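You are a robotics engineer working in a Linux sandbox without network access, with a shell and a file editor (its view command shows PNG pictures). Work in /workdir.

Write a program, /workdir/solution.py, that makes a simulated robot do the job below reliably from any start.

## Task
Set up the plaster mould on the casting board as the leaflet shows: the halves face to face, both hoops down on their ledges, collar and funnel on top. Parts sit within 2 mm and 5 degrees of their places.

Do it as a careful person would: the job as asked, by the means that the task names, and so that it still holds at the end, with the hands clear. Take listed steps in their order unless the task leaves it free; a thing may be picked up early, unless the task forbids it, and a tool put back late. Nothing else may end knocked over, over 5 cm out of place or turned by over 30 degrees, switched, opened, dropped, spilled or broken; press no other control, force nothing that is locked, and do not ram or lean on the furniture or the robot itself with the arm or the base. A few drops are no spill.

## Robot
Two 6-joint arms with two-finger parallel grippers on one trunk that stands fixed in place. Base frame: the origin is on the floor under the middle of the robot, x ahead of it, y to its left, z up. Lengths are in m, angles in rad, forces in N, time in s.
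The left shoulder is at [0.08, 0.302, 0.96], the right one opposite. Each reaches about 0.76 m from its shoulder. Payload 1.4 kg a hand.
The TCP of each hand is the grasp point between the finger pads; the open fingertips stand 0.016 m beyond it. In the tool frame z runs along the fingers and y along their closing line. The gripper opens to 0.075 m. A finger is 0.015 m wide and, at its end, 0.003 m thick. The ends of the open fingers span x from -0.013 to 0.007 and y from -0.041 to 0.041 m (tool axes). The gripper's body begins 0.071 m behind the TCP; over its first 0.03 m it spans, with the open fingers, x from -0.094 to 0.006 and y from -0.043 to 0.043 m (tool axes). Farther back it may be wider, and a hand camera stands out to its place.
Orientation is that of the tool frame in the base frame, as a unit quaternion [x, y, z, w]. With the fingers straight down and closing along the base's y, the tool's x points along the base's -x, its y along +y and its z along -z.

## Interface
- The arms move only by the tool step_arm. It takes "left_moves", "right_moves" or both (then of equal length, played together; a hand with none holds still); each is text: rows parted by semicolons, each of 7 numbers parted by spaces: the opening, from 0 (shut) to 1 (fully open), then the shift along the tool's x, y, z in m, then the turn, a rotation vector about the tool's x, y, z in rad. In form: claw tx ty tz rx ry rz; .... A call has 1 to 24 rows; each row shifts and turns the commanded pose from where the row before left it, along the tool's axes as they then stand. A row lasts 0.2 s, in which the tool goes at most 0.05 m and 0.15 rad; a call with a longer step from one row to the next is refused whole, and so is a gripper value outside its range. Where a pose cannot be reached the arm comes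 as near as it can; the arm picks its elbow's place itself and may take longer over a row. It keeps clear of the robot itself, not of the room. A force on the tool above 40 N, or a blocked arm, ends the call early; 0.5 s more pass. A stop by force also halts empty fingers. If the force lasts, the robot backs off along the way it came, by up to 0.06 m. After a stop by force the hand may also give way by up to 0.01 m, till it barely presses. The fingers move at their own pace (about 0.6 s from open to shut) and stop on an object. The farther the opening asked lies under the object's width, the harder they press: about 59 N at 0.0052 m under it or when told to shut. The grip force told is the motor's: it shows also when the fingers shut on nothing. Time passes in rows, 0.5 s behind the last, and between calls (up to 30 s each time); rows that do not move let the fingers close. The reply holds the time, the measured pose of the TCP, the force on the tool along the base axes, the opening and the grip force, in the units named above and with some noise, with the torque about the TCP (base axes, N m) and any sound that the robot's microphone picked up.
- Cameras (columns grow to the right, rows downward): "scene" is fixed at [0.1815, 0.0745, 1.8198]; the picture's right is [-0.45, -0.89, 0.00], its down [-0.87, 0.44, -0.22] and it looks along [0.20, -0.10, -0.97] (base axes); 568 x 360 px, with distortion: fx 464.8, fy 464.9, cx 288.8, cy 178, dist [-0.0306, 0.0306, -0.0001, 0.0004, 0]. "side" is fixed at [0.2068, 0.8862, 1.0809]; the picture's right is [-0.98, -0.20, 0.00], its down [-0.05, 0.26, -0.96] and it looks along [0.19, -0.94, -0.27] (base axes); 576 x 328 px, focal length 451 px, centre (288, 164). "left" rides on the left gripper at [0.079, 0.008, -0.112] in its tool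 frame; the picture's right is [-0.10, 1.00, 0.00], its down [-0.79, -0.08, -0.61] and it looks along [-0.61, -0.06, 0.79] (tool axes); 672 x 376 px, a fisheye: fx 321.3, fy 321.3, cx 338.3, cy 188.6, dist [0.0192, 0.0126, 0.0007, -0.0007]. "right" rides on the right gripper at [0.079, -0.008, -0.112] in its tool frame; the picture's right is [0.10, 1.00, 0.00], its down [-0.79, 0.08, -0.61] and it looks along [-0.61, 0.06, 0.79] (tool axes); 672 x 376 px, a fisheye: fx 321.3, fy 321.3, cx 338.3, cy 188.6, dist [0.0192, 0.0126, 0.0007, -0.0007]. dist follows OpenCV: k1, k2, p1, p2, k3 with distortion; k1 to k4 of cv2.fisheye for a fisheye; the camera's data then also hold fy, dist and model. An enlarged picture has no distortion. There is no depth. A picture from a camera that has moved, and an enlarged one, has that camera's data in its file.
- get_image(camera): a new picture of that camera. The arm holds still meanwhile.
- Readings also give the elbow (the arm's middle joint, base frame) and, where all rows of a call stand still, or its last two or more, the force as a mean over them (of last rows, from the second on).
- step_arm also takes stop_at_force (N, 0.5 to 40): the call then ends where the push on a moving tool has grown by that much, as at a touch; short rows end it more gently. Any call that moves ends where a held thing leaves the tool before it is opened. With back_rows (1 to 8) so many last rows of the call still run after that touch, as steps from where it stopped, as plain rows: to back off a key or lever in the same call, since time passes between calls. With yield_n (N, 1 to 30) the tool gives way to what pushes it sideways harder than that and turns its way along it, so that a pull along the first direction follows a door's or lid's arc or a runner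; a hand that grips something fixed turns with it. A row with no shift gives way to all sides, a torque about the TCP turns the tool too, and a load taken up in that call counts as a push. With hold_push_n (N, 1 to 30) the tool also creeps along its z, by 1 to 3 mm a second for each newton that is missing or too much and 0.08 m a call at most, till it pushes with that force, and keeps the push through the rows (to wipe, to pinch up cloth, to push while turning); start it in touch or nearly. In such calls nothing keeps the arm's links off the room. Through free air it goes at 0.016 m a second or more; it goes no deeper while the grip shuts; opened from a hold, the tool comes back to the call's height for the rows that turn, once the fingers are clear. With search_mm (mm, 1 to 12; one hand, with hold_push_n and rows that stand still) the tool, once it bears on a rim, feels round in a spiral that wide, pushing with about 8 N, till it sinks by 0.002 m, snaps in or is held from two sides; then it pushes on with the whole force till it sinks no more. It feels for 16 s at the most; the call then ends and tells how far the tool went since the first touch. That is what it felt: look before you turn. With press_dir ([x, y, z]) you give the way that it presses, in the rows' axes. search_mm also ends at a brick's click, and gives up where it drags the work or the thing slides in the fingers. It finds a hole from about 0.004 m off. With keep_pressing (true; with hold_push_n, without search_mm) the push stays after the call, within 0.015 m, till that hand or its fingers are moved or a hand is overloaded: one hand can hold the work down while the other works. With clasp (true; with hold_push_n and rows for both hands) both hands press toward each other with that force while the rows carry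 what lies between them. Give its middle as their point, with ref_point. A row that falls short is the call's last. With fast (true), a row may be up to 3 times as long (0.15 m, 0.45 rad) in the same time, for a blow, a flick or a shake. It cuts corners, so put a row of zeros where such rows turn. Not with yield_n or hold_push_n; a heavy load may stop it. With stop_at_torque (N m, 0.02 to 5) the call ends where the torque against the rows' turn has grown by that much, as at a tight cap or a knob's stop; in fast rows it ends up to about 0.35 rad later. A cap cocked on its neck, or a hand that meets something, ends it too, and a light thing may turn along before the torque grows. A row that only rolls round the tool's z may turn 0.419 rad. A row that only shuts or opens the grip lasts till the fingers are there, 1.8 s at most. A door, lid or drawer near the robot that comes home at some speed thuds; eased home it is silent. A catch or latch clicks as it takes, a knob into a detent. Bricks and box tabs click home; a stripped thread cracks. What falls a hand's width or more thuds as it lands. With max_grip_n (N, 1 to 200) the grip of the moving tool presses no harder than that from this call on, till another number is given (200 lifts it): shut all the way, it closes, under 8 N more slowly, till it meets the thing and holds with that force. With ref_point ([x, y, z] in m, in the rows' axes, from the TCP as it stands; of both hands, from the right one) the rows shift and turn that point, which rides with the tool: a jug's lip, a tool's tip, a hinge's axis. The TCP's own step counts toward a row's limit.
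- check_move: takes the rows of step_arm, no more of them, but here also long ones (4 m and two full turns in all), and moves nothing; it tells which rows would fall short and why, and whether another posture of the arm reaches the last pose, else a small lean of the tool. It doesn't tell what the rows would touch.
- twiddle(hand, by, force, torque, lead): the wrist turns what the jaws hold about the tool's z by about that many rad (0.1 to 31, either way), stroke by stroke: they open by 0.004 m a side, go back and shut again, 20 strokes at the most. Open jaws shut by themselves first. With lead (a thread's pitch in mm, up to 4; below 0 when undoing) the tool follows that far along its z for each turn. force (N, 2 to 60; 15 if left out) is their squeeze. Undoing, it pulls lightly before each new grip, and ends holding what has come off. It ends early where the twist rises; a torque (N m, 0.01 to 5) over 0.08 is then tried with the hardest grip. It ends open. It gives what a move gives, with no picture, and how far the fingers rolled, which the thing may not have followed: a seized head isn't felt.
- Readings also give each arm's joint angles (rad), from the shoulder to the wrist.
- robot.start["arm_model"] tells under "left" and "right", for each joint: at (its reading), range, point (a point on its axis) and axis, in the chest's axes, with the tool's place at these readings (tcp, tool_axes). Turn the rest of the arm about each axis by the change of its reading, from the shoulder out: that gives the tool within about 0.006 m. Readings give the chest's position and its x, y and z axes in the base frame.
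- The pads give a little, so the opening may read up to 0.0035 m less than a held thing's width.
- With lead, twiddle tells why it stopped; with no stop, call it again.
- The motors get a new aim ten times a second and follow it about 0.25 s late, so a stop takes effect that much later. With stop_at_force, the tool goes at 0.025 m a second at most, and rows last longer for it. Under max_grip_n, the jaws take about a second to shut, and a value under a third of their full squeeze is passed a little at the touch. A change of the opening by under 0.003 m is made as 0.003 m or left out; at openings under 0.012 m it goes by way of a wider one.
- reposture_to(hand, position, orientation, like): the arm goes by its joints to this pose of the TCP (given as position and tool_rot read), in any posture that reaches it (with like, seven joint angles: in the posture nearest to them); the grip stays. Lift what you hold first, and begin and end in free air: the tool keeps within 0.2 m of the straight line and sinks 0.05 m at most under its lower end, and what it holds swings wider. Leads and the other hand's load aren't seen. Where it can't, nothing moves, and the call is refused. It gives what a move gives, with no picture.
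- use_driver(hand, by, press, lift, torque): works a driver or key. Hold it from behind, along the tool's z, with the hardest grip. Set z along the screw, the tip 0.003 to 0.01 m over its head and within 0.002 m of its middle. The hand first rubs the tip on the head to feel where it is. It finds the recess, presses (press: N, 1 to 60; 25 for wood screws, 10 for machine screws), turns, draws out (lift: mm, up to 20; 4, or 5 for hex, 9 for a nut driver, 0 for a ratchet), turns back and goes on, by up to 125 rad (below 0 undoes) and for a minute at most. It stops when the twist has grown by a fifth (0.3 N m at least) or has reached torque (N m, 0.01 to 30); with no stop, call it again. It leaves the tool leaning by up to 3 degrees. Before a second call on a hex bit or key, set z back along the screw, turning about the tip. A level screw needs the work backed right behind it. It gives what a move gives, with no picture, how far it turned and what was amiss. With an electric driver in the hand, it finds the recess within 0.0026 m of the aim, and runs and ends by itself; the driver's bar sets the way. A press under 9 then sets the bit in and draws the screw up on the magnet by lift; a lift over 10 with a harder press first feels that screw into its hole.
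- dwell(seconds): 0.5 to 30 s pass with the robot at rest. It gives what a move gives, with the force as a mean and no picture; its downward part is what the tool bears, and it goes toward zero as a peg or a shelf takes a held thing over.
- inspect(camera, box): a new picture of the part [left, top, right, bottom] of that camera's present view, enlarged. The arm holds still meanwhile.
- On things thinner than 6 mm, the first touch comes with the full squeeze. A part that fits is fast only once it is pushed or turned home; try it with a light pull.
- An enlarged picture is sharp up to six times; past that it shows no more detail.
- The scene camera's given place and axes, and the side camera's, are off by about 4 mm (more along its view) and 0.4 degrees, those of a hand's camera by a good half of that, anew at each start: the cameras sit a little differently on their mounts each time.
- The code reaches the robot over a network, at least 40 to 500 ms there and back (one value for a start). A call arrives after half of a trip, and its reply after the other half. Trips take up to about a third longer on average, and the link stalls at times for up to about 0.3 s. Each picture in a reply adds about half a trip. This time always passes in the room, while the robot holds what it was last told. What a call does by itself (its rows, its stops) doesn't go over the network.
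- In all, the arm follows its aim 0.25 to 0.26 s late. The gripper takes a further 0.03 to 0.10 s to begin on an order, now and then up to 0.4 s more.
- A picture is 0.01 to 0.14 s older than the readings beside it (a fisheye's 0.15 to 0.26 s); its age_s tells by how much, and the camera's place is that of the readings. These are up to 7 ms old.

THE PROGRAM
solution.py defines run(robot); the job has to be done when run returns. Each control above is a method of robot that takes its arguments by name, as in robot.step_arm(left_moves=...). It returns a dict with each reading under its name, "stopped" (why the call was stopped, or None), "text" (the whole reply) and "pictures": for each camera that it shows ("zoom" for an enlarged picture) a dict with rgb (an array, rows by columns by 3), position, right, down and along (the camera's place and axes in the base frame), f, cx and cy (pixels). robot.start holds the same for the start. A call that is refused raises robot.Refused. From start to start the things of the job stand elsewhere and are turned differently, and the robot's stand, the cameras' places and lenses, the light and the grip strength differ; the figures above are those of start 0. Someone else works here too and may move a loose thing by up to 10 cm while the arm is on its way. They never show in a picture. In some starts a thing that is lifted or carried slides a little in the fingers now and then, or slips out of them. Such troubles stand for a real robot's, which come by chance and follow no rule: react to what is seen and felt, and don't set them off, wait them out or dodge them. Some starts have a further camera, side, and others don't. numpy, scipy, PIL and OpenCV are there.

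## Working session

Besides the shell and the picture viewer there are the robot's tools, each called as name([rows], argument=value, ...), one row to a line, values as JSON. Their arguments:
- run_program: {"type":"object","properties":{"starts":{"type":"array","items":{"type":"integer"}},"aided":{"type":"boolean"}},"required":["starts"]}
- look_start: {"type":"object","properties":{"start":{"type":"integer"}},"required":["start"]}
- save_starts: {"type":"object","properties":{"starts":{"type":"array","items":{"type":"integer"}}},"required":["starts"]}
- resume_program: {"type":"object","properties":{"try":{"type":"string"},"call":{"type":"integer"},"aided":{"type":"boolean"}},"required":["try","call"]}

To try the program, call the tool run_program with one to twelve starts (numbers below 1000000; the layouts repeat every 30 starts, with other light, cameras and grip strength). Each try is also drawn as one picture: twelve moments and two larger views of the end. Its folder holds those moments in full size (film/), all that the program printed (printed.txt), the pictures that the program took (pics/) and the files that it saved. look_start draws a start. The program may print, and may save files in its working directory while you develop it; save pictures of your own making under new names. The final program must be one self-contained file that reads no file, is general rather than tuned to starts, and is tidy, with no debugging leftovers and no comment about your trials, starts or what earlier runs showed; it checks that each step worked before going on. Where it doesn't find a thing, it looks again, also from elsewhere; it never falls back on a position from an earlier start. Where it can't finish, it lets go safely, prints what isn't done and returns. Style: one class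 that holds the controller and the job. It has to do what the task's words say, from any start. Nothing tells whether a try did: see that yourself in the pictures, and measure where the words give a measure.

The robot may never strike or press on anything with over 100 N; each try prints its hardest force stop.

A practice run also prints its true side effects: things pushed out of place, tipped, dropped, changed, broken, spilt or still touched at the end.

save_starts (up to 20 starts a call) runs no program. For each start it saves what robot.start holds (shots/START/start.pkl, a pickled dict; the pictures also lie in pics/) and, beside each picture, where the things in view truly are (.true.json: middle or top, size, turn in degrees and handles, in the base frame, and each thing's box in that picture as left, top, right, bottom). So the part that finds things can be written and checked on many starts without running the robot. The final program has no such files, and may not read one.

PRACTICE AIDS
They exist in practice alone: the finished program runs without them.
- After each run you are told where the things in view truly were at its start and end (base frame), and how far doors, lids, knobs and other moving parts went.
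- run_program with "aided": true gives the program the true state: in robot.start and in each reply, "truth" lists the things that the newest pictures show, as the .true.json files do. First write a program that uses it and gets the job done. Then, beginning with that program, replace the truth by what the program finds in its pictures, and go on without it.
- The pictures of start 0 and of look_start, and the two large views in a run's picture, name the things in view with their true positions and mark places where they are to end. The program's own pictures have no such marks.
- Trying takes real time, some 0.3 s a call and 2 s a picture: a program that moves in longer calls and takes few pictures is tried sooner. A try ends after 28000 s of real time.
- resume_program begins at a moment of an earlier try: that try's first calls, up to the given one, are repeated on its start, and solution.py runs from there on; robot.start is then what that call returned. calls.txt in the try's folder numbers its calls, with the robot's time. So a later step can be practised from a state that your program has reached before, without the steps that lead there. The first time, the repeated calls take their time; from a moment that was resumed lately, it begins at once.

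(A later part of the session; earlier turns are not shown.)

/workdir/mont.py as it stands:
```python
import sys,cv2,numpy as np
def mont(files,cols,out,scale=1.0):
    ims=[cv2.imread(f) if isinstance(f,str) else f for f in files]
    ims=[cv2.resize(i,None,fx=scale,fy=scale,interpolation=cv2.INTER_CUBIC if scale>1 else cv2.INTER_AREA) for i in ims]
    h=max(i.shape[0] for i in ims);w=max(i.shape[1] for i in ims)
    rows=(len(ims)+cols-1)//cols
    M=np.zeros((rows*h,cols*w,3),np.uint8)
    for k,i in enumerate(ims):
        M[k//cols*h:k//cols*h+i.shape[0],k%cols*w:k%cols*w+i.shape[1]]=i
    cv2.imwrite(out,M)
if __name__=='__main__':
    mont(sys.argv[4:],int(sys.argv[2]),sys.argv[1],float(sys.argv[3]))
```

View /workdir/tmp.png

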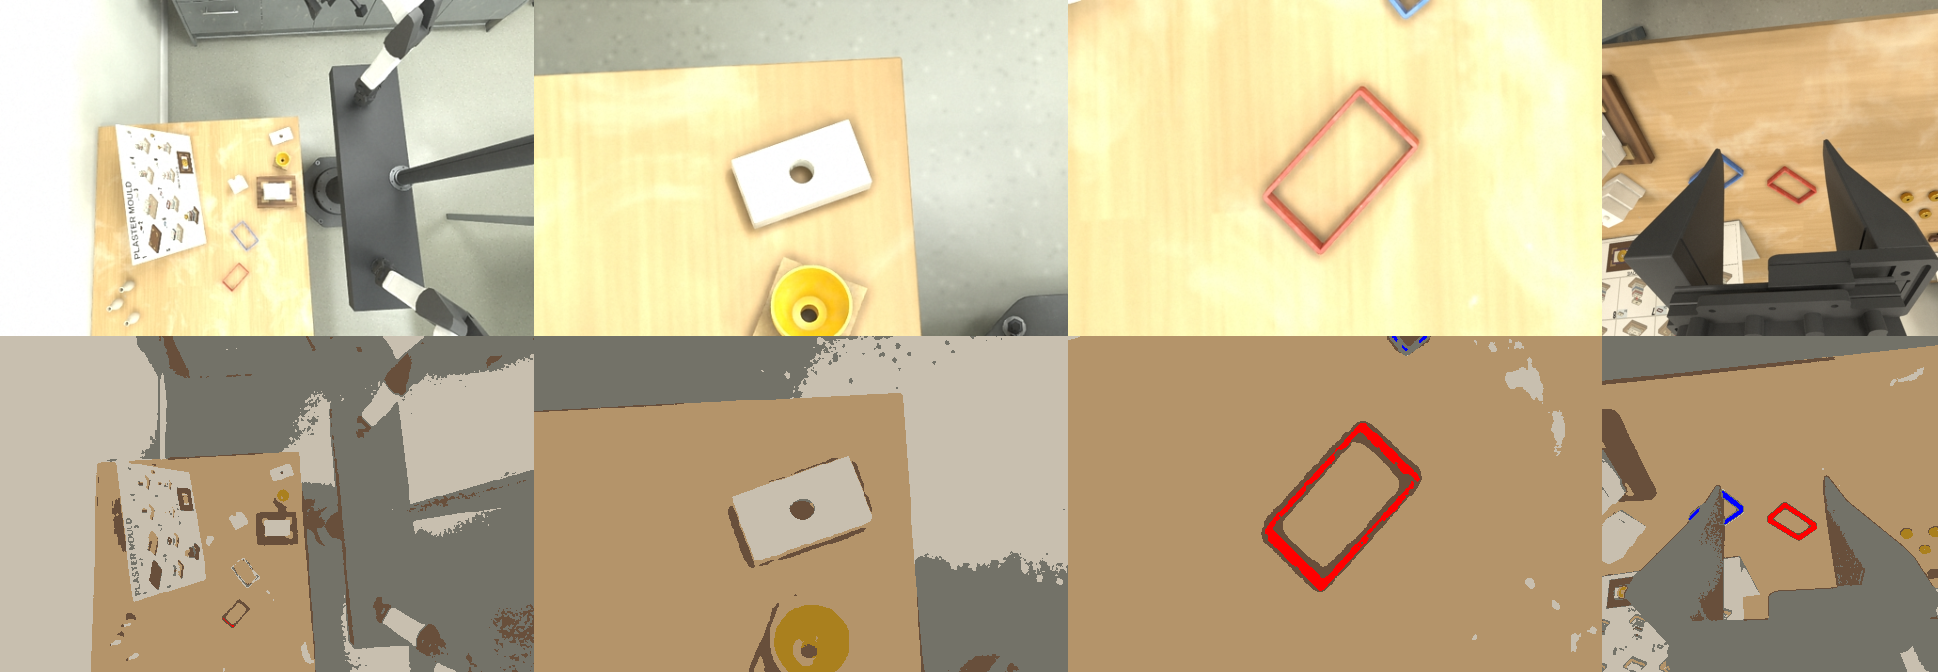

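```bash
cd /workdir && python3 - <<'E'
import cv2,numpy as np
from mont import mont
ims=[cv2.imread(f'runs/035_start105/o{n:03d}.jpg')[90:470,150:530] for n in (71,72,73,76,81,83)]
mont(ims,3,'tmp.png',1.3)
E
```

```text
(no output)
```

View /workdir/tmp.png

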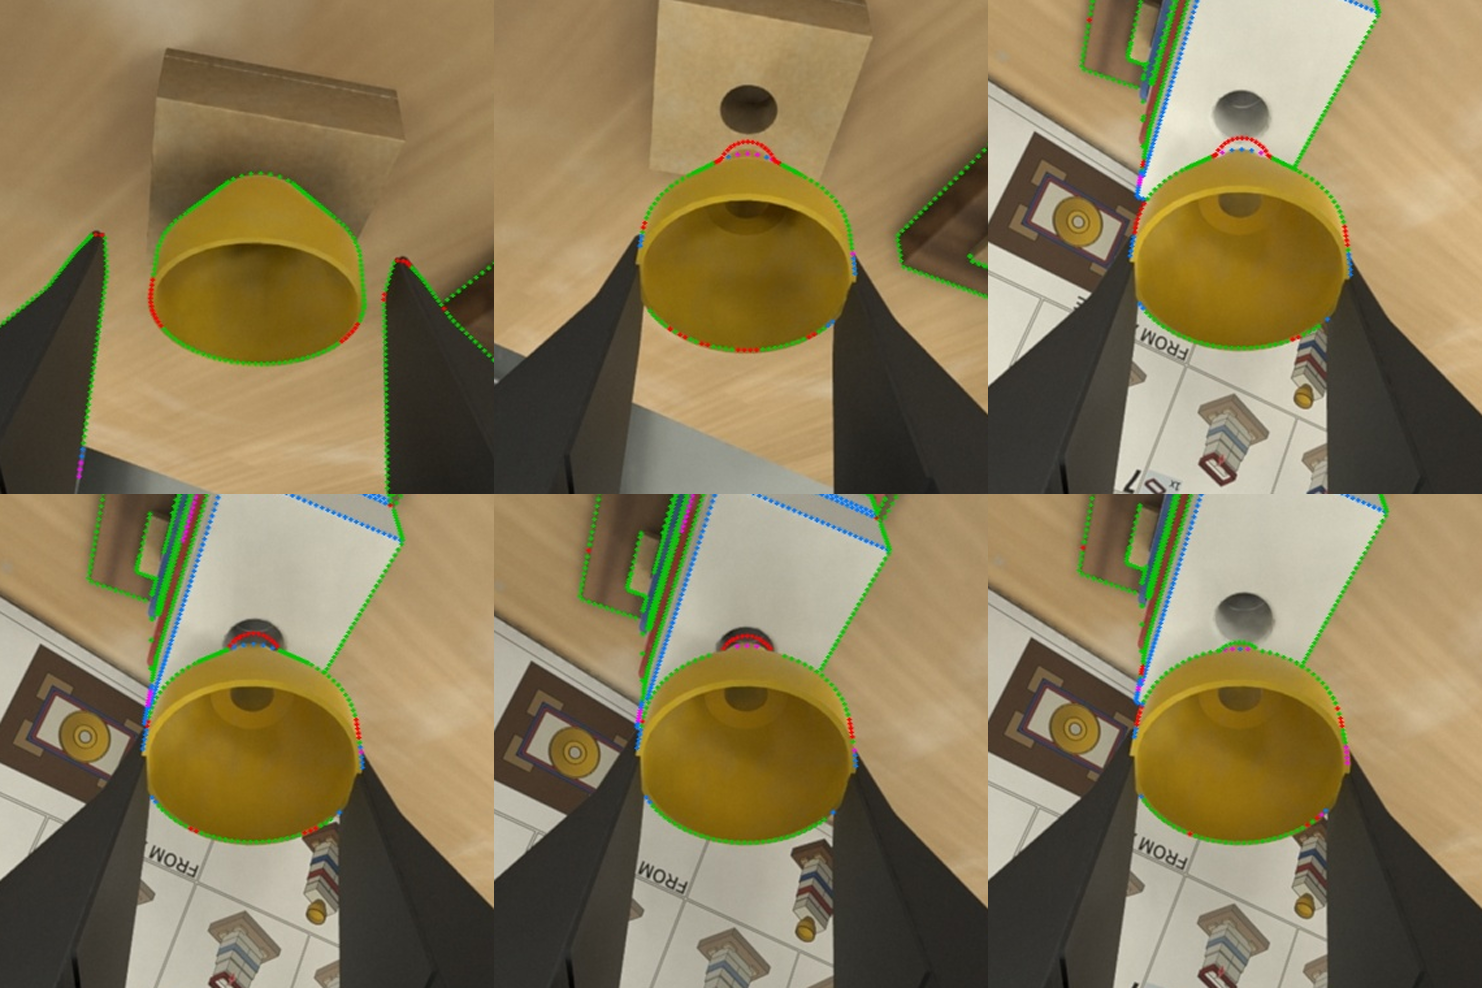

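```bash
cd /workdir; wc -l src/*.py; cat src/a_base.py src/b_paints.py
```

```text
    78 src/a_base.py
    13 src/b_paints.py
   118 src/c2_search.py
   307 src/c_vision.py
    64 src/d_shapes.py
   175 src/e_arm.py
   161 src/f_kit.py
   265 src/g_motion.py
   320 src/h_sight.py
   166 src/i_plan.py
   237 src/j_job.py
   165 src/z_debug.py
  2069 total
"""Sets up the plaster mould on its casting board: foot, both halves, blue hoop, red hoop, collar, funnel."""
from copy import copy
from itertools import chain, product
from types import SimpleNamespace as Record

import cv2
import numpy as np
from scipy.linalg import block_diag
from scipy.spatial.transform import Rotation

MM = 0.001
DEG = np.pi / 180
TABLE = 0.75
UP = np.array([0.0, 0.0, 1.0])
DOWNWARD = np.diag([-1.0, 1, -1])


# ---------------------------------------------------------------- poses

def turn(axis, angle):
    """Rotation matrices about a coordinate axis (0, 1 or 2), for one angle or an array of them."""
    angle = np.asarray(angle, float)
    i, j = (axis + 1) % 3, (axis + 2) % 3
    out = np.zeros(angle.shape + (3, 3))
    out[..., axis, axis] = 1
    out[..., i, i] = out[..., j, j] = np.cos(angle)
    out[..., j, i] = np.sin(angle)
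    out[..., i, j] = -np.sin(angle)
    return out


def pose(place=(0, 0, 0), axes=np.eye(3)):
    place, axes = np.asarray(place, float), np.asarray(axes, float)
    out = np.zeros(np.broadcast_shapes(place.shape[:-1], axes.shape[:-2]) + (4, 4))
    out[..., :3, :3], out[..., :3, 3], out[..., 3, 3] = axes, place, 1
    return out


def inverse(frame):
    return np.linalg.inv(frame)


def carry(frame, points):
    """Points given in a frame, expressed in that frame's parent."""
    return points @ np.swapaxes(frame[..., :3, :3], -1, -2) + frame[..., None, :3, 3]


def shifted(frame, by):
    out = frame.copy()
    out[..., :3, 3] += by
    return out


def nudged(frame, step):
    """A frame shifted by step[:3] and turned about its own origin by step[3:], both along the parent's axes."""
    return pose(frame[:3, 3] + step[:3], Rotation.from_rotvec(step[3:]).as_matrix() @ frame[:3, :3])


def gap(start, end):
    """The step that nudges one frame onto another."""
    return np.r_[end[:3, 3] - start[:3, 3], Rotation.from_matrix(end[:3, :3] @ start[:3, :3].T).as_rotvec()]


def size(vector):
    return float(np.linalg.norm(vector))


def heading(frame):
    return float(np.arctan2(frame[1, 0], frame[0, 0]))


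def tilt(frame):
    return float(np.arccos(np.clip(frame[2, 2], -1, 1)))


def levelled(frame, height):
    return pose([*frame[:2, 3], height], turn(2, heading(frame)))


# ---------------------------------------------------------------- how things look

COLOURS = {"table": (180, 148, 106), "board": (104, 79, 59), "cleat": (190, 160, 116), "plaster": (200, 191, 175),
           "blue": (76, 98, 143), "red": (178, 76, 62), "yellow": (170, 128, 30),
           "paper": (195, 186, 166), "finger": (55, 53, 51), "unknown": (115, 114, 104)}
PAINTS = list(COLOURS)
CREASED = [PAINTS.index(name) for name in ("plaster", "blue", "red")]
CREASE_STEP, RIM_STEP = 0.2, 0.35
TONE_SPREAD = np.array([0.3, 0.12, 0.07])
LABEL_SPREAD = np.array([0.25, 0.09, 0.06])
EDGE_SPACING = 1.5 * MM
EASEL_WIDTH, EASEL_DEPTH, EASEL_HEIGHT, CLUTTER_HEIGHT = 422, 145, 265, 100
```

```bash
cd /workdir; cat src/c_vision.py src/c2_search.py
```

```text
# ---------------------------------------------------------------- solids and rays

def ring(x0, x1, y0, y1, z, corner=0.0):
    """A level rectangle in mm, counter-clockwise, with its corners cut off if asked."""
    if corner:
        c = corner
        points = [(x0 + c, y0), (x1 - c, y0), (x1, y0 + c), (x1, y1 - c),
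                  (x1 - c, y1), (x0 + c, y1), (x0, y1 - c), (x0, y0 + c)]
    else:
        points = [(x0, y0), (x1, y0), (x1, y1), (x0, y1)]
    return np.array([(x, y, z) for x, y in points], float)


def circle(x, y, radius, z, sides=12):
    angles = np.arange(sides) * 2 * np.pi / sides
    return np.c_[x + radius * np.cos(angles), y + radius * np.sin(angles), np.full(sides, z)]


def solid(paint, *rings, edged=True):
    """The convex solid lofted through some rings (mm)."""
    rings = np.array(rings) * MM
    onward = np.roll(rings, -1, axis=1)
    middle = rings.mean((0, 1))
    normals = np.r_[np.cross(onward[:-1] - rings[1:], onward[1:] - rings[:-1]).reshape(-1, 3),
                    np.cross(rings[[0, -1]], onward[[0, -1]]).sum(1)]
    anchors = np.r_[rings[:-1].reshape(-1, 3), rings[[0, -1], 0]]
    normals *= np.sign(((anchors - middle) * normals).sum(1))[:, None] / np.linalg.norm(normals, axis=1)[:, None]
    corners = rings.reshape(-1, 3)
    edges = np.r_[np.stack([rings, onward], 2), np.stack([rings[:-1], rings[1:]], 2)].reshape(-1, 2, 3)
    return Record(paint=PAINTS.index(paint), normals=normals, offsets=(corners @ normals.T).max(0), corners=corners,
                  edges=edges if edged else edges[:0], middle=middle,
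                  radius=np.linalg.norm(corners - middle, axis=1).max())


def box(paint, x0, x1, y0, y1, z0, z1, bevel=0.0, edged=True):
    if not bevel:
        return solid(paint, ring(x0, x1, y0, y1, z0), ring(x0, x1, y0, y1, z1), edged=edged)
    b = bevel
    return solid(paint, ring(x0, x1, y0, y1, z0, b), ring(x0, x1, y0, y1, z1 - b, b),
                 ring(x0 + b, x1 - b, y0 + b, y1 - b, z1, b / 5), edged=edged)


def shape(solids):
    """Solids with points strung along their edges."""
    points, tangents = [np.zeros((0, 3))], [np.zeros((0, 3))]
    for a, b in np.concatenate([s.edges for s in solids]):
        count = int(size(b - a) / EDGE_SPACING + 0.3)
        points.append(a + np.outer((np.arange(count) + 0.5) / max(count, 1), b - a))
        tangents.append(np.tile((b - a) / max(size(b - a), 1e-9), (count, 1)))
    points, tangents = np.concatenate(points), np.concatenate(tangents)
    corners = np.concatenate([s.corners for s in solids])
    middle = (corners.min(0) + corners.max(0)) / 2
    return Record(solids=solids, points=points, tangents=tangents, corners=corners, middle=middle)


def untraced(form):
    return Record(**{**vars(form), "points": form.points[:0], "tangents": form.tangents[:0]})


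def cast(bodies, origin, rays):
    """For each unit ray from the origin: the distance, body (-1: none), paint and normal of the first face it hits."""
    reach, owner = np.full(len(rays), np.inf), np.full(len(rays), -1)
    paint, facing = np.full(len(rays), PAINTS.index("unknown")), np.tile(UP, (len(rays), 1))
    for index, body in enumerate(bodies):
        axes = body.pose[:3, :3]
        start, local = (origin - body.pose[:3, 3]) @ axes, rays @ axes
        for part in body.shape.solids:
            toward = part.middle - start
            near = np.flatnonzero(toward @ toward - np.maximum(local @ toward, 0) ** 2 < part.radius ** 2)
            if not len(near):
                continue
            rate = local[near] @ part.normals.T + 1e-12
            along = (part.offsets - part.normals @ start) / rate
            entering = np.where(rate < 0, along, -np.inf)
            face, enter = entering.argmax(1), entering.max(1)
            hit = (enter > 0) & (enter < np.where(rate > 0, along, np.inf).min(1)) & (enter < reach[near])
            near = near[hit]
            reach[near], owner[near], paint[near] = enter[hit], index, part.paint
            facing[near] = part.normals[face[hit]] @ axes.T
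    return reach, owner, paint, facing


# ---------------------------------------------------------------- pictures

def tones(rgb):
    """Brightness, red against blue and green against both, on a log scale: shading changes only the first."""
    r, g, b = np.moveaxis(np.log(np.asarray(rgb, np.float32) + 12), -1, 0)
    return np.stack([(r + g + b) / 3, r - b, g - (r + b) / 2], -1)


PAINT_TONES = tones(list(COLOURS.values()))


def make_view(picture):
    rgb = np.ascontiguousarray(picture["rgb"])
    axes = Rotation.from_matrix(np.array([picture["right"], picture["down"], picture["along"]]).T).as_matrix()
    return Record(rgb=rgb.astype(np.float32), tones=tones(cv2.GaussianBlur(rgb.astype(np.float32), (0, 0), 0.7)),
                  pose=pose(picture["position"], axes), f=float(picture["f"]),
                  centre=np.array([picture["cx"], picture["cy"]]) - 0.5, extent=np.array(rgb.shape[1::-1]))


def project(view, points):
    local = (points - view.pose[:3, 3]) @ view.pose[:3, :3]
    depth = np.maximum(local[..., 2], 1e-3)
    return view.centre + view.f * local[..., :2] / depth[..., None], depth


def rays_through(view, pixels):
    rays = np.c_[(pixels - view.centre) / view.f, np.ones(len(pixels))] @ view.pose[:3, :3].T
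    return rays / np.linalg.norm(rays, axis=1)[:, None]


def within(view, pixels, border=0):
    return ((pixels >= border) & (pixels <= view.extent - 1 - border)).all(-1)


def sample(image, pixels):
    pixels = pixels.astype(np.float32)
    return cv2.remap(image, pixels[..., 0], pixels[..., 1], cv2.INTER_LINEAR, borderMode=cv2.BORDER_REPLICATE)


def expected_edges(view, bodies, wanted, pitch=4.0):
    """The points where the wanted bodies should show an edge, and the change of tone expected across each.

    An outline parts two known paints, a crease two faces in different light; a rim stands before anything else.
    """
    eye = view.pose[:3, 3]
    points, tangents, owner = [], [], []
    for index in wanted:
        body = bodies[index]
        distance = size(carry(body.pose, body.shape.middle[None])[0] - eye)
        every = max(1, int(round(pitch * distance / view.f / EDGE_SPACING)))
        points.append(carry(body.pose, body.shape.points[::every]))
        tangents.append(body.shape.tangents[::every] @ body.pose[:3, :3].T)
        owner.append(np.full(len(points[-1]), index))
    points, tangents, owner = np.concatenate(points), np.concatenate(tangents), np.concatenate(owner)
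    pixels, depth = project(view, points)
    along = project(view, points + tangents * 0.1 * MM)[0] - pixels
    length = np.linalg.norm(along, axis=1)
    kept = np.flatnonzero(within(view, pixels, 5) & (depth > 0.03) & (length > 0.25 * view.f * 0.1 * MM / depth))
    distance = np.linalg.norm(points[kept] - eye, axis=1)
    kept = kept[cast(bodies, eye, (points[kept] - eye) / distance[:, None])[0] > distance - 0.15 * MM]
    points, owner, pixels = points[kept], owner[kept], pixels[kept]
    normal = np.c_[-along[kept, 1], along[kept, 0]] / length[kept, None]
    offsets = np.array([-3.5, -1.6, -0.05, 0.05, 1.6, 3.5])
    rays = rays_through(view, (pixels + offsets[:, None, None] * normal).reshape(-1, 2))
    reach, hit, paint, facing = (a.reshape(6, len(points), *a.shape[1:]) for a in cast(bodies, eye, rays))
    rise, change = facing[4, :, 2] - facing[1, :, 2], PAINT_TONES[paint[4]] - PAINT_TONES[paint[1]]
    plain = (paint[1] == paint[2]) & (paint[3] == paint[4])
    known = plain & (paint != PAINTS.index("unknown")).all(0)
    outline = known & (np.linalg.norm(change / TONE_SPREAD, axis=1) > 1.2)
    crease = (known & (paint[2] == paint[3]) & np.isin(paint[2], CREASED) & (np.abs(rise) > 0.6)
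              & (np.abs(facing[3, :, 2] - facing[2, :, 2]) > 0.6))
    rim = plain & ~outline & ~crease & (np.ptp(np.minimum(reach[2:4], 9), axis=0) > 4 * MM)
    shading = np.where(crease, np.sign(rise) * CREASE_STEP, RIM_STEP)
    change = np.where(outline[:, None], change, np.outer(shading, [1, 0, 0]))
    probe = change / TONE_SPREAD ** 2
    probe /= (probe * change).sum(1)[:, None]
    kept = (outline | crease | rim) & (hit[2:4] == owner).any(0)
    return Record(points=points[kept], owner=owner[kept], pixels=pixels[kept], normal=normal[kept],
                  probe=probe[kept], outline=outline[kept], rim=rim[kept])


def find_edges(view, edges, radius):
    """Searches across each expected edge; adds the offsets and strengths of the best few matches."""
    steps = np.arange(-radius - 3, radius + 4.0)
    sideways = edges.normal[:, ::-1] * [1, -1]
    lines = edges.pixels[:, None] + steps[:, None] * edges.normal[:, None]
    strips = [lines + side * sideways[:, None] for side in (-1.3, 0, 1.3)]
    level = (sum(sample(view.tones, s) for s in strips) * edges.probe[:, None]).sum(2) / 3
    slopes, jump = level[:, 3:-1] - level[:, 1:-3], level[:, 5:-1] - level[:, 1:-5]
    slopes, jump = (np.where(edges.rim[:, None], np.abs(values), values) for values in (slopes, jump))
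    slope = slopes[:, 1:-1]
    peak = (slope >= slopes[:, :-2]) & (slope > slopes[:, 2:])
    strength = np.where(peak & within(view, lines[:, 3:-3], 2), np.clip(np.minimum(jump, 2 * slope), 0, 1), 0)
    best = np.argsort(-strength * (1 - 0.3 * np.abs(steps[3:-3]) / radius), axis=1)[:, :4]
    rows = np.arange(len(best))[:, None]
    colours = sum(sample(view.rgb, s) for s in strips)[rows[..., None], best[..., None] + np.arange(7)]
    contrast = colours[:, :, 5] - colours[:, :, 1]
    share = ((colours - colours[:, :, 1:2]) * contrast[:, :, None]).sum(3) / ((contrast ** 2).sum(2)[..., None] + 1e-6)
    edges.offsets = steps[best + 3] + np.clip(1.5 - share[..., 2:5].sum(2), -1, 1)
    edges.strengths = np.where(strength[rows, best] > 0.22, strength[rows, best], 0)


def coarse_shift(view, edges, radius):
    """Some expected edges, and their pixels after the turn, scaling and shift that best lays them on those seen."""
    shrink = max(2.0, radius / 14)
    small = cv2.resize(view.tones, None, fx=1 / shrink, fy=1 / shrink, interpolation=cv2.INTER_AREA)
    small = cv2.GaussianBlur(small, (0, 0), 0.8)
    slopes = np.concatenate([cv2.Sobel(small, cv2.CV_32F, 1, 0), cv2.Sobel(small, cv2.CV_32F, 0, 1)], 2) * 0.36
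    reach = int(np.ceil(radius / shrink))
    pad = 3 * reach + 20
    slopes = np.pad(slopes, ((pad, pad), (pad, pad), (0, 0)))
    windows = np.lib.stride_tricks.sliding_window_view(slopes, (2 * reach + 1,) * 2, (0, 1))
    chosen = np.flatnonzero(edges.outline)
    chosen = chosen[::max(1, len(chosen) // 220)]
    weights = (edges.normal[chosen, :, None] * edges.probe[chosen, None]).reshape(-1, 6).astype(np.float32)
    middle = edges.pixels[chosen].mean(0)
    best, goal = -1.0, None
    for roll in np.arange(-(radius // 18), radius // 18 + 1) * 0.035:
        for scale in (1.0,) if radius < 30 else (0.95, 1.0, 1.05):
            moved = middle + scale * (edges.pixels[chosen] - middle) @ turn(2, roll)[:2, :2].T
            cells = np.round((moved + 0.5) / shrink - 0.5).astype(int) + pad - reach
            cells = np.clip(cells, 0, np.array(windows.shape[1::-1]) - 1)
            scores = np.clip(np.einsum("ncij,nc->nij", windows[cells[:, 1], cells[:, 0]], weights), 0, 0.7).mean(0)
            if scores.max() > best:
                row, column = np.unravel_index(scores.argmax(), scores.shape)
                best, goal = scores.max(), moved + (np.array([column, row]) - reach) * shrink
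    return chosen, goal


def levers(view, points, normal, pivot):
    """How far points move across their edges in the picture as their body is nudged about a pivot."""
    local = (points - view.pose[:3, 3]) @ view.pose[:3, :3]
    depth = local[:, 2:]
    push = np.c_[normal, -(normal * local[:, :2]).sum(1, keepdims=True) / depth] * view.f / depth @ view.pose[:3, :3].T
    return np.c_[push, np.cross(points - pivot, push)]


def pixel_spread(view, bodies, prior):
    """The largest standard deviation, in pixels, of the place of any edge in view, given the prior of a fit."""
    spread = 0.0
    for slot, body in enumerate(bodies, 1):
        points = carry(body.pose, body.shape.points[::20])
        pixels, depth = project(view, points)
        points = points[within(view, pixels) & (depth > 0.03)]
        own = np.r_[:6, 6 * slot:6 * slot + 6]
        for axis in np.eye(2) if len(points) else ():
            normal = np.tile(axis, (len(points), 1))
            rows = np.c_[-levers(view, points, normal, view.pose[:3, 3]),
                         levers(view, points, normal, body.pose[:3, 3])]
            spread = max(spread, np.sqrt(((rows @ prior[np.ix_(own, own)]) * rows).sum(1).mean()))
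    return spread


def share_found(found, weights, pushes):
    """The share of a body's edges that was found; less if those that would show some one shift are missing."""
    share, pushes = found.sum() / (weights.sum() + 3), pushes / np.linalg.norm(pushes, axis=1)[:, None]
    seen = pushes[found].T @ pushes[found] + 5 * share * np.eye(3)
    expected = weights * pushes.T @ pushes + 5 * np.eye(3)
    return min(share, 1.7 * np.linalg.eigvals(np.linalg.solve(expected, seen)).real.min())


def fit(view, bodies, free, prior, radii, coarse=0):
    """Nudges the camera and the free bodies until their edges lie on those in the picture.

    prior is the joint covariance of the nudges of the camera and of each free body; radii are the successive search
    distances in pixels, and coarse that of a first wide search. The result holds the new poses, the share of each
    body's edges that was found, and the terms (pull, firmness) of a Kalman update in those nudges.
    """
    view, bodies = Record(**vars(view)), [Record(shape=b.shape, pose=b.pose) for b in bodies]
    movers = [view] + [bodies[i] for i in free]
    before = [mover.pose for mover in movers]
    result = Record(nudges=np.zeros(len(prior)), pull=np.zeros(len(prior)), firmness=np.zeros(prior.shape))

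    def attach(edges):
        edges.slot = np.argmax(edges.owner[:, None] == np.array(free), axis=1) + 1
        frames = inverse(np.array([mover.pose for mover in movers]))[edges.slot]
        edges.local = carry(frames, edges.points[:, None])[:, 0]

    def linearise(edges, normal):
        frames = np.array([mover.pose for mover in movers])[edges.slot]
        points, rows = carry(frames, edges.local[:, None])[:, 0], np.zeros((len(normal), len(movers), 6))
        rows[:, 0] = -levers(view, points, normal, view.pose[:3, 3])
        rows[np.arange(len(rows)), edges.slot] = levers(view, points, normal, frames[:, :3, 3])
        return project(view, points)[0], rows.reshape(len(rows), -1)

    def solve(rows, misses, weights):
        information = rows.T @ (rows * weights[:, None])
        damping = inverse(np.eye(len(prior)) + information @ prior)
        result.pull = damping @ (rows.T @ (weights * misses) + information @ result.nudges)
        result.firmness, result.nudges = damping @ information, prior @ result.pull
        for mover, frame, step in zip(movers, before, result.nudges.reshape(-1, 6)):
            mover.pose = nudged(frame, step)

    edges = expected_edges(view, bodies, free)
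    if coarse and edges.outline.sum() > 15:
        chosen, goal = coarse_shift(view, edges, coarse)
        edges = Record(points=edges.points[chosen], owner=edges.owner[chosen])
        attach(edges)
        for _ in range(3):
            (pixels, across), (_, down) = (linearise(edges, np.tile(axis, (len(goal), 1))) for axis in np.eye(2))
            solve(np.r_[across, down], (goal - pixels).T.ravel(), np.full(2 * len(goal), 1 / 900))
    for number, radius in enumerate(radii):
        if number or coarse:
            edges = expected_edges(view, bodies, free)
        edges.found = np.zeros(len(edges.points), bool)
        if not len(edges.points):
            break
        find_edges(view, edges, radius)
        attach(edges)
        for slack in np.geomspace(radius * 0.7, max(0.8, radius * 0.2), 6):
            pixels, rows = linearise(edges, edges.normal)
            misses = edges.offsets - ((pixels - edges.pixels) * edges.normal).sum(1)[:, None]
            belief = edges.strengths / (1 + (misses / slack) ** 2) ** 2
            pick = (np.arange(len(belief)), belief.argmax(1))
            solve(rows, misses[pick], belief[pick] * np.where(edges.outline, 1, 0.4) / (2 + slack ** 2))
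            edges.found = (np.abs(misses[pick]) < 1.3) & (edges.strengths[pick] > 0)
    owned, weights = [edges.owner == i for i in free], np.where(edges.outline | edges.found, 1, 0.2)
    pushes, creases = levers(view, edges.points, edges.normal, UP)[:, :3], ~edges.outline & ~edges.rim
    result.edges, result.eye, result.poses = edges, view.pose, [mover.pose for mover in movers[1:]]
    result.counts = np.array([int(weights[own].sum()) for own in owned])
    result.supports = np.array([share_found(edges.found[own], weights[own], pushes[own]) for own in owned])
    result.merits = np.array([2 * edges.found[own].sum() for own in owned]) - result.counts
    result.creases = np.array([edges.found[own & creases].sum() / ((own & creases).sum() + 10) for own in owned])
    return result


# ---------------------------------------------------------------- searching a picture

def on_level(view, pixels, height=TABLE):
    rays, eye = rays_through(view, np.asarray(pixels, float)), view.pose[:3, 3]
    return eye + rays * ((height - eye[2]) / np.minimum(rays[:, 2], -1e-3))[:, None]


def paint_labels(view):
    """The paint of each pixel, judged against the tone of the wood within the arms' reach."""
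    pixels = np.mgrid[:view.extent[0]:4, :view.extent[1]:4].reshape(2, -1).T
    near = (np.abs(on_level(view, pixels)[:, :2] - [0.45, 0.1]) < [0.25, 0.45]).all(1)
    seen, wood = view.tones[pixels[near, 1], pixels[near, 0]], PAINT_TONES[0]
    for spread in ((0.7, 0.22, 0.08), (0.4, 0.12, 0.05)):
        alike = (np.abs(seen - wood) < spread).all(1)
        wood = np.median(seen[alike], axis=0) if alike.any() else wood
    names = ("table", "board", "plaster", "unknown", "blue", "red", "yellow")
    paints = np.array([PAINTS.index(name) for name in names])
    steps = (view.tones - wood + PAINT_TONES[0])[..., None, :] - PAINT_TONES[paints]
    return paints[((steps / LABEL_SPREAD) ** 2).sum(-1).argmin(-1)]


def paint_over(canvas, view, bodies, paint=None, corner=(0, 0)):
    """Draws the bodies' silhouettes: 1 where the paint shows (or anything, if none is named), 2 for other paints."""
    hulls = [(carry(body.pose, part.corners), part.paint) for body in bodies for part in body.shape.solids]
    for corners, own in sorted(hulls, key=lambda hull: hull[0][:, 2].max()):
        pixels = np.clip(project(view, corners)[0] - corner, -2e4, 2e4)
        outline = cv2.convexHull(np.round(pixels * 8).astype(np.int32))
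        cv2.fillConvexPoly(canvas, outline, 1 if paint in (None, own) else 2, shift=3)
    return canvas


def silhouette(view, bodies, margin=0):
    mask = paint_over(np.zeros(view.extent[::-1], np.uint8), view, bodies)
    return cv2.dilate(mask, np.ones((2 * margin + 1,) * 2)) > 0


def blobs(mask, least):
    """The pixels (column, row) of each patch of a mask that has at least so many, largest first."""
    count, labels, stats, _ = cv2.connectedComponentsWithStats(mask.astype(np.uint8))
    order = sorted(range(1, count), key=lambda i: -stats[i, cv2.CC_STAT_AREA])
    return [np.argwhere(labels == i)[:, ::-1] for i in order if stats[i, cv2.CC_STAT_AREA] >= least]


def slab(paint, points, bottom, top):
    """A body over the convex hull of points on the table; heights in mm above the table."""
    outline = cv2.approxPolyDP(cv2.convexHull((points[:, :2] / MM).astype(np.float32)), 1.5, True)[:, 0]
    outline = cv2.convexHull(outline)[:, 0].astype(float)
    rings = [np.c_[outline, np.full(len(outline), z)] for z in (bottom, top)]
    return Record(shape=shape([solid(paint, *rings, edged=False)]), pose=pose(TABLE * UP))


def find_table(view, labels):
    wood = cv2.morphologyEx((labels == PAINTS.index("table")).astype(np.uint8), cv2.MORPH_OPEN, np.ones((7, 7)))
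    patches = blobs(wood, 200)
    if not patches:
        return None
    return slab("table", on_level(view, np.concatenate([p for p in patches if len(p) > len(patches[0]) / 6])), -20, 0)


def find_easel(view, labels):
    """The leaflet's easel: a white face with wood along its lower edge and no white beside it."""
    def face(across, up):
        return np.array([(x, v * EASEL_DEPTH, max(v, 0) * EASEL_HEIGHT) for x in across for v in up]) * MM
    edge, white = EASEL_WIDTH / 2, labels == PAINTS.index("plaster")
    along, inner, outer = np.linspace(6 - edge, edge - 6, 11), (6 - edge, edge - 6), (-8 - edge, edge + 8)
    tests = ((face(along, (0.02,)), white), (face(along, (-0.05,)), labels == PAINTS.index("table")),
             (np.r_[face(inner, (0.1, 0.3, 0.5, 0.7)), face(along[::2], (0.45, 0.97))], white),
             (face(outer, (0.02, 0.15, 0.3, 0.5)), ~white))
    best, score = np.array([0.65, 0.05, -np.pi / 2]), 0
    for steps, counts, blur in (((0.012, 0.03, 0.06), (22, 15, 17), 3), ((0.003, 0.004, 0.012), (8, 9, 8), 1)):
        grid = best + np.mgrid[tuple(slice(-n, n + 1) for n in counts)].reshape(3, -1).T * steps
        frames = pose(np.c_[grid[:, :2], np.full(len(grid), TABLE)], turn(2, grid[:, 2]))
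        scores = 0
        for points, mask in tests:
            share = cv2.GaussianBlur(mask.astype(np.float32), (0, 0), blur)
            pixels = project(view, carry(frames, points))[0]
            columns, rows = np.moveaxis(np.clip(np.round(pixels).astype(int), 0, view.extent - 1), -1, 0)
            scores = scores + np.where(within(view, pixels), share[rows, columns], 0.55).mean(1) / len(tests)
        best, score = grid[scores.argmax()], scores.max()
    return Record(shape=SHAPES["easel"], pose=pose([*best[:2], TABLE], turn(2, best[2]))) if score > 0.65 else None


def strange_patches(view, labels, table, known, margin):
    """The patches on the table that are neither wood nor within a margin of a known body."""
    strange = (labels != PAINTS.index("table")) & ~silhouette(view, known, margin)
    strange &= cv2.erode(silhouette(view, [table]).astype(np.uint8), np.ones((9, 9))) > 0
    return blobs(strange, 45)


def likely_poses(view, evidence, patch, group, paint, yaws):
    """Slides the silhouette of a group of bodies over a patch of the evidence; gives a score and a pose a yaw."""
    height, centre = TABLE + carry(group[0].pose, group[0].shape.middle[None])[0, 2], patch.mean(0)
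    spot = on_level(view, [centre], height)[0]
    frames = pose([*spot[:2], TABLE], turn(2, yaws))
    pixels = project(view, carry(frames, np.concatenate([carry(b.pose, b.shape.corners) for b in group])))[0]
    low, high = np.floor(pixels.min((0, 1))).astype(int) - 5, np.ceil(pixels.max((0, 1))).astype(int) + 5
    if (high - low).max() > 1.2 * view.extent.max():
        return []
    slide = np.ceil(np.ptp(patch, axis=0) / 2).astype(int) + 6
    extent = tuple(int(n) for n in high - low + 2 * slide)
    window = cv2.warpAffine(evidence, np.c_[np.eye(2), slide - low], extent, borderValue=0.5)
    found = []
    for frame in frames:
        bodies = [Record(shape=b.shape, pose=frame @ b.pose) for b in group]
        stamp = paint_over(np.zeros((high - low)[::-1], np.uint8), view, bodies, paint, low)
        rim = (cv2.dilate(stamp, np.ones((7, 7))) > 0) & (stamp == 0)
        weights = (stamp == 1) / max((stamp == 1).sum(), 1) - 0.8 * rim / max(rim.sum(), 1)
        _, score, _, at = cv2.minMaxLoc(cv2.matchTemplate(window, weights.astype(np.float32), cv2.TM_CCORR))
        found.append((score, shifted(frame, on_level(view, [centre + at - slide], height)[0] - spot)))
    return found


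def peaks(found):
    """Those of a round of scored yaws that beat their neighbours."""
    scores = np.array([score for score, _ in found])
    return [found[i] for i in range(len(found)) if scores[i] >= np.take(scores, range(i - 3, i + 4), mode="wrap").max()]
```

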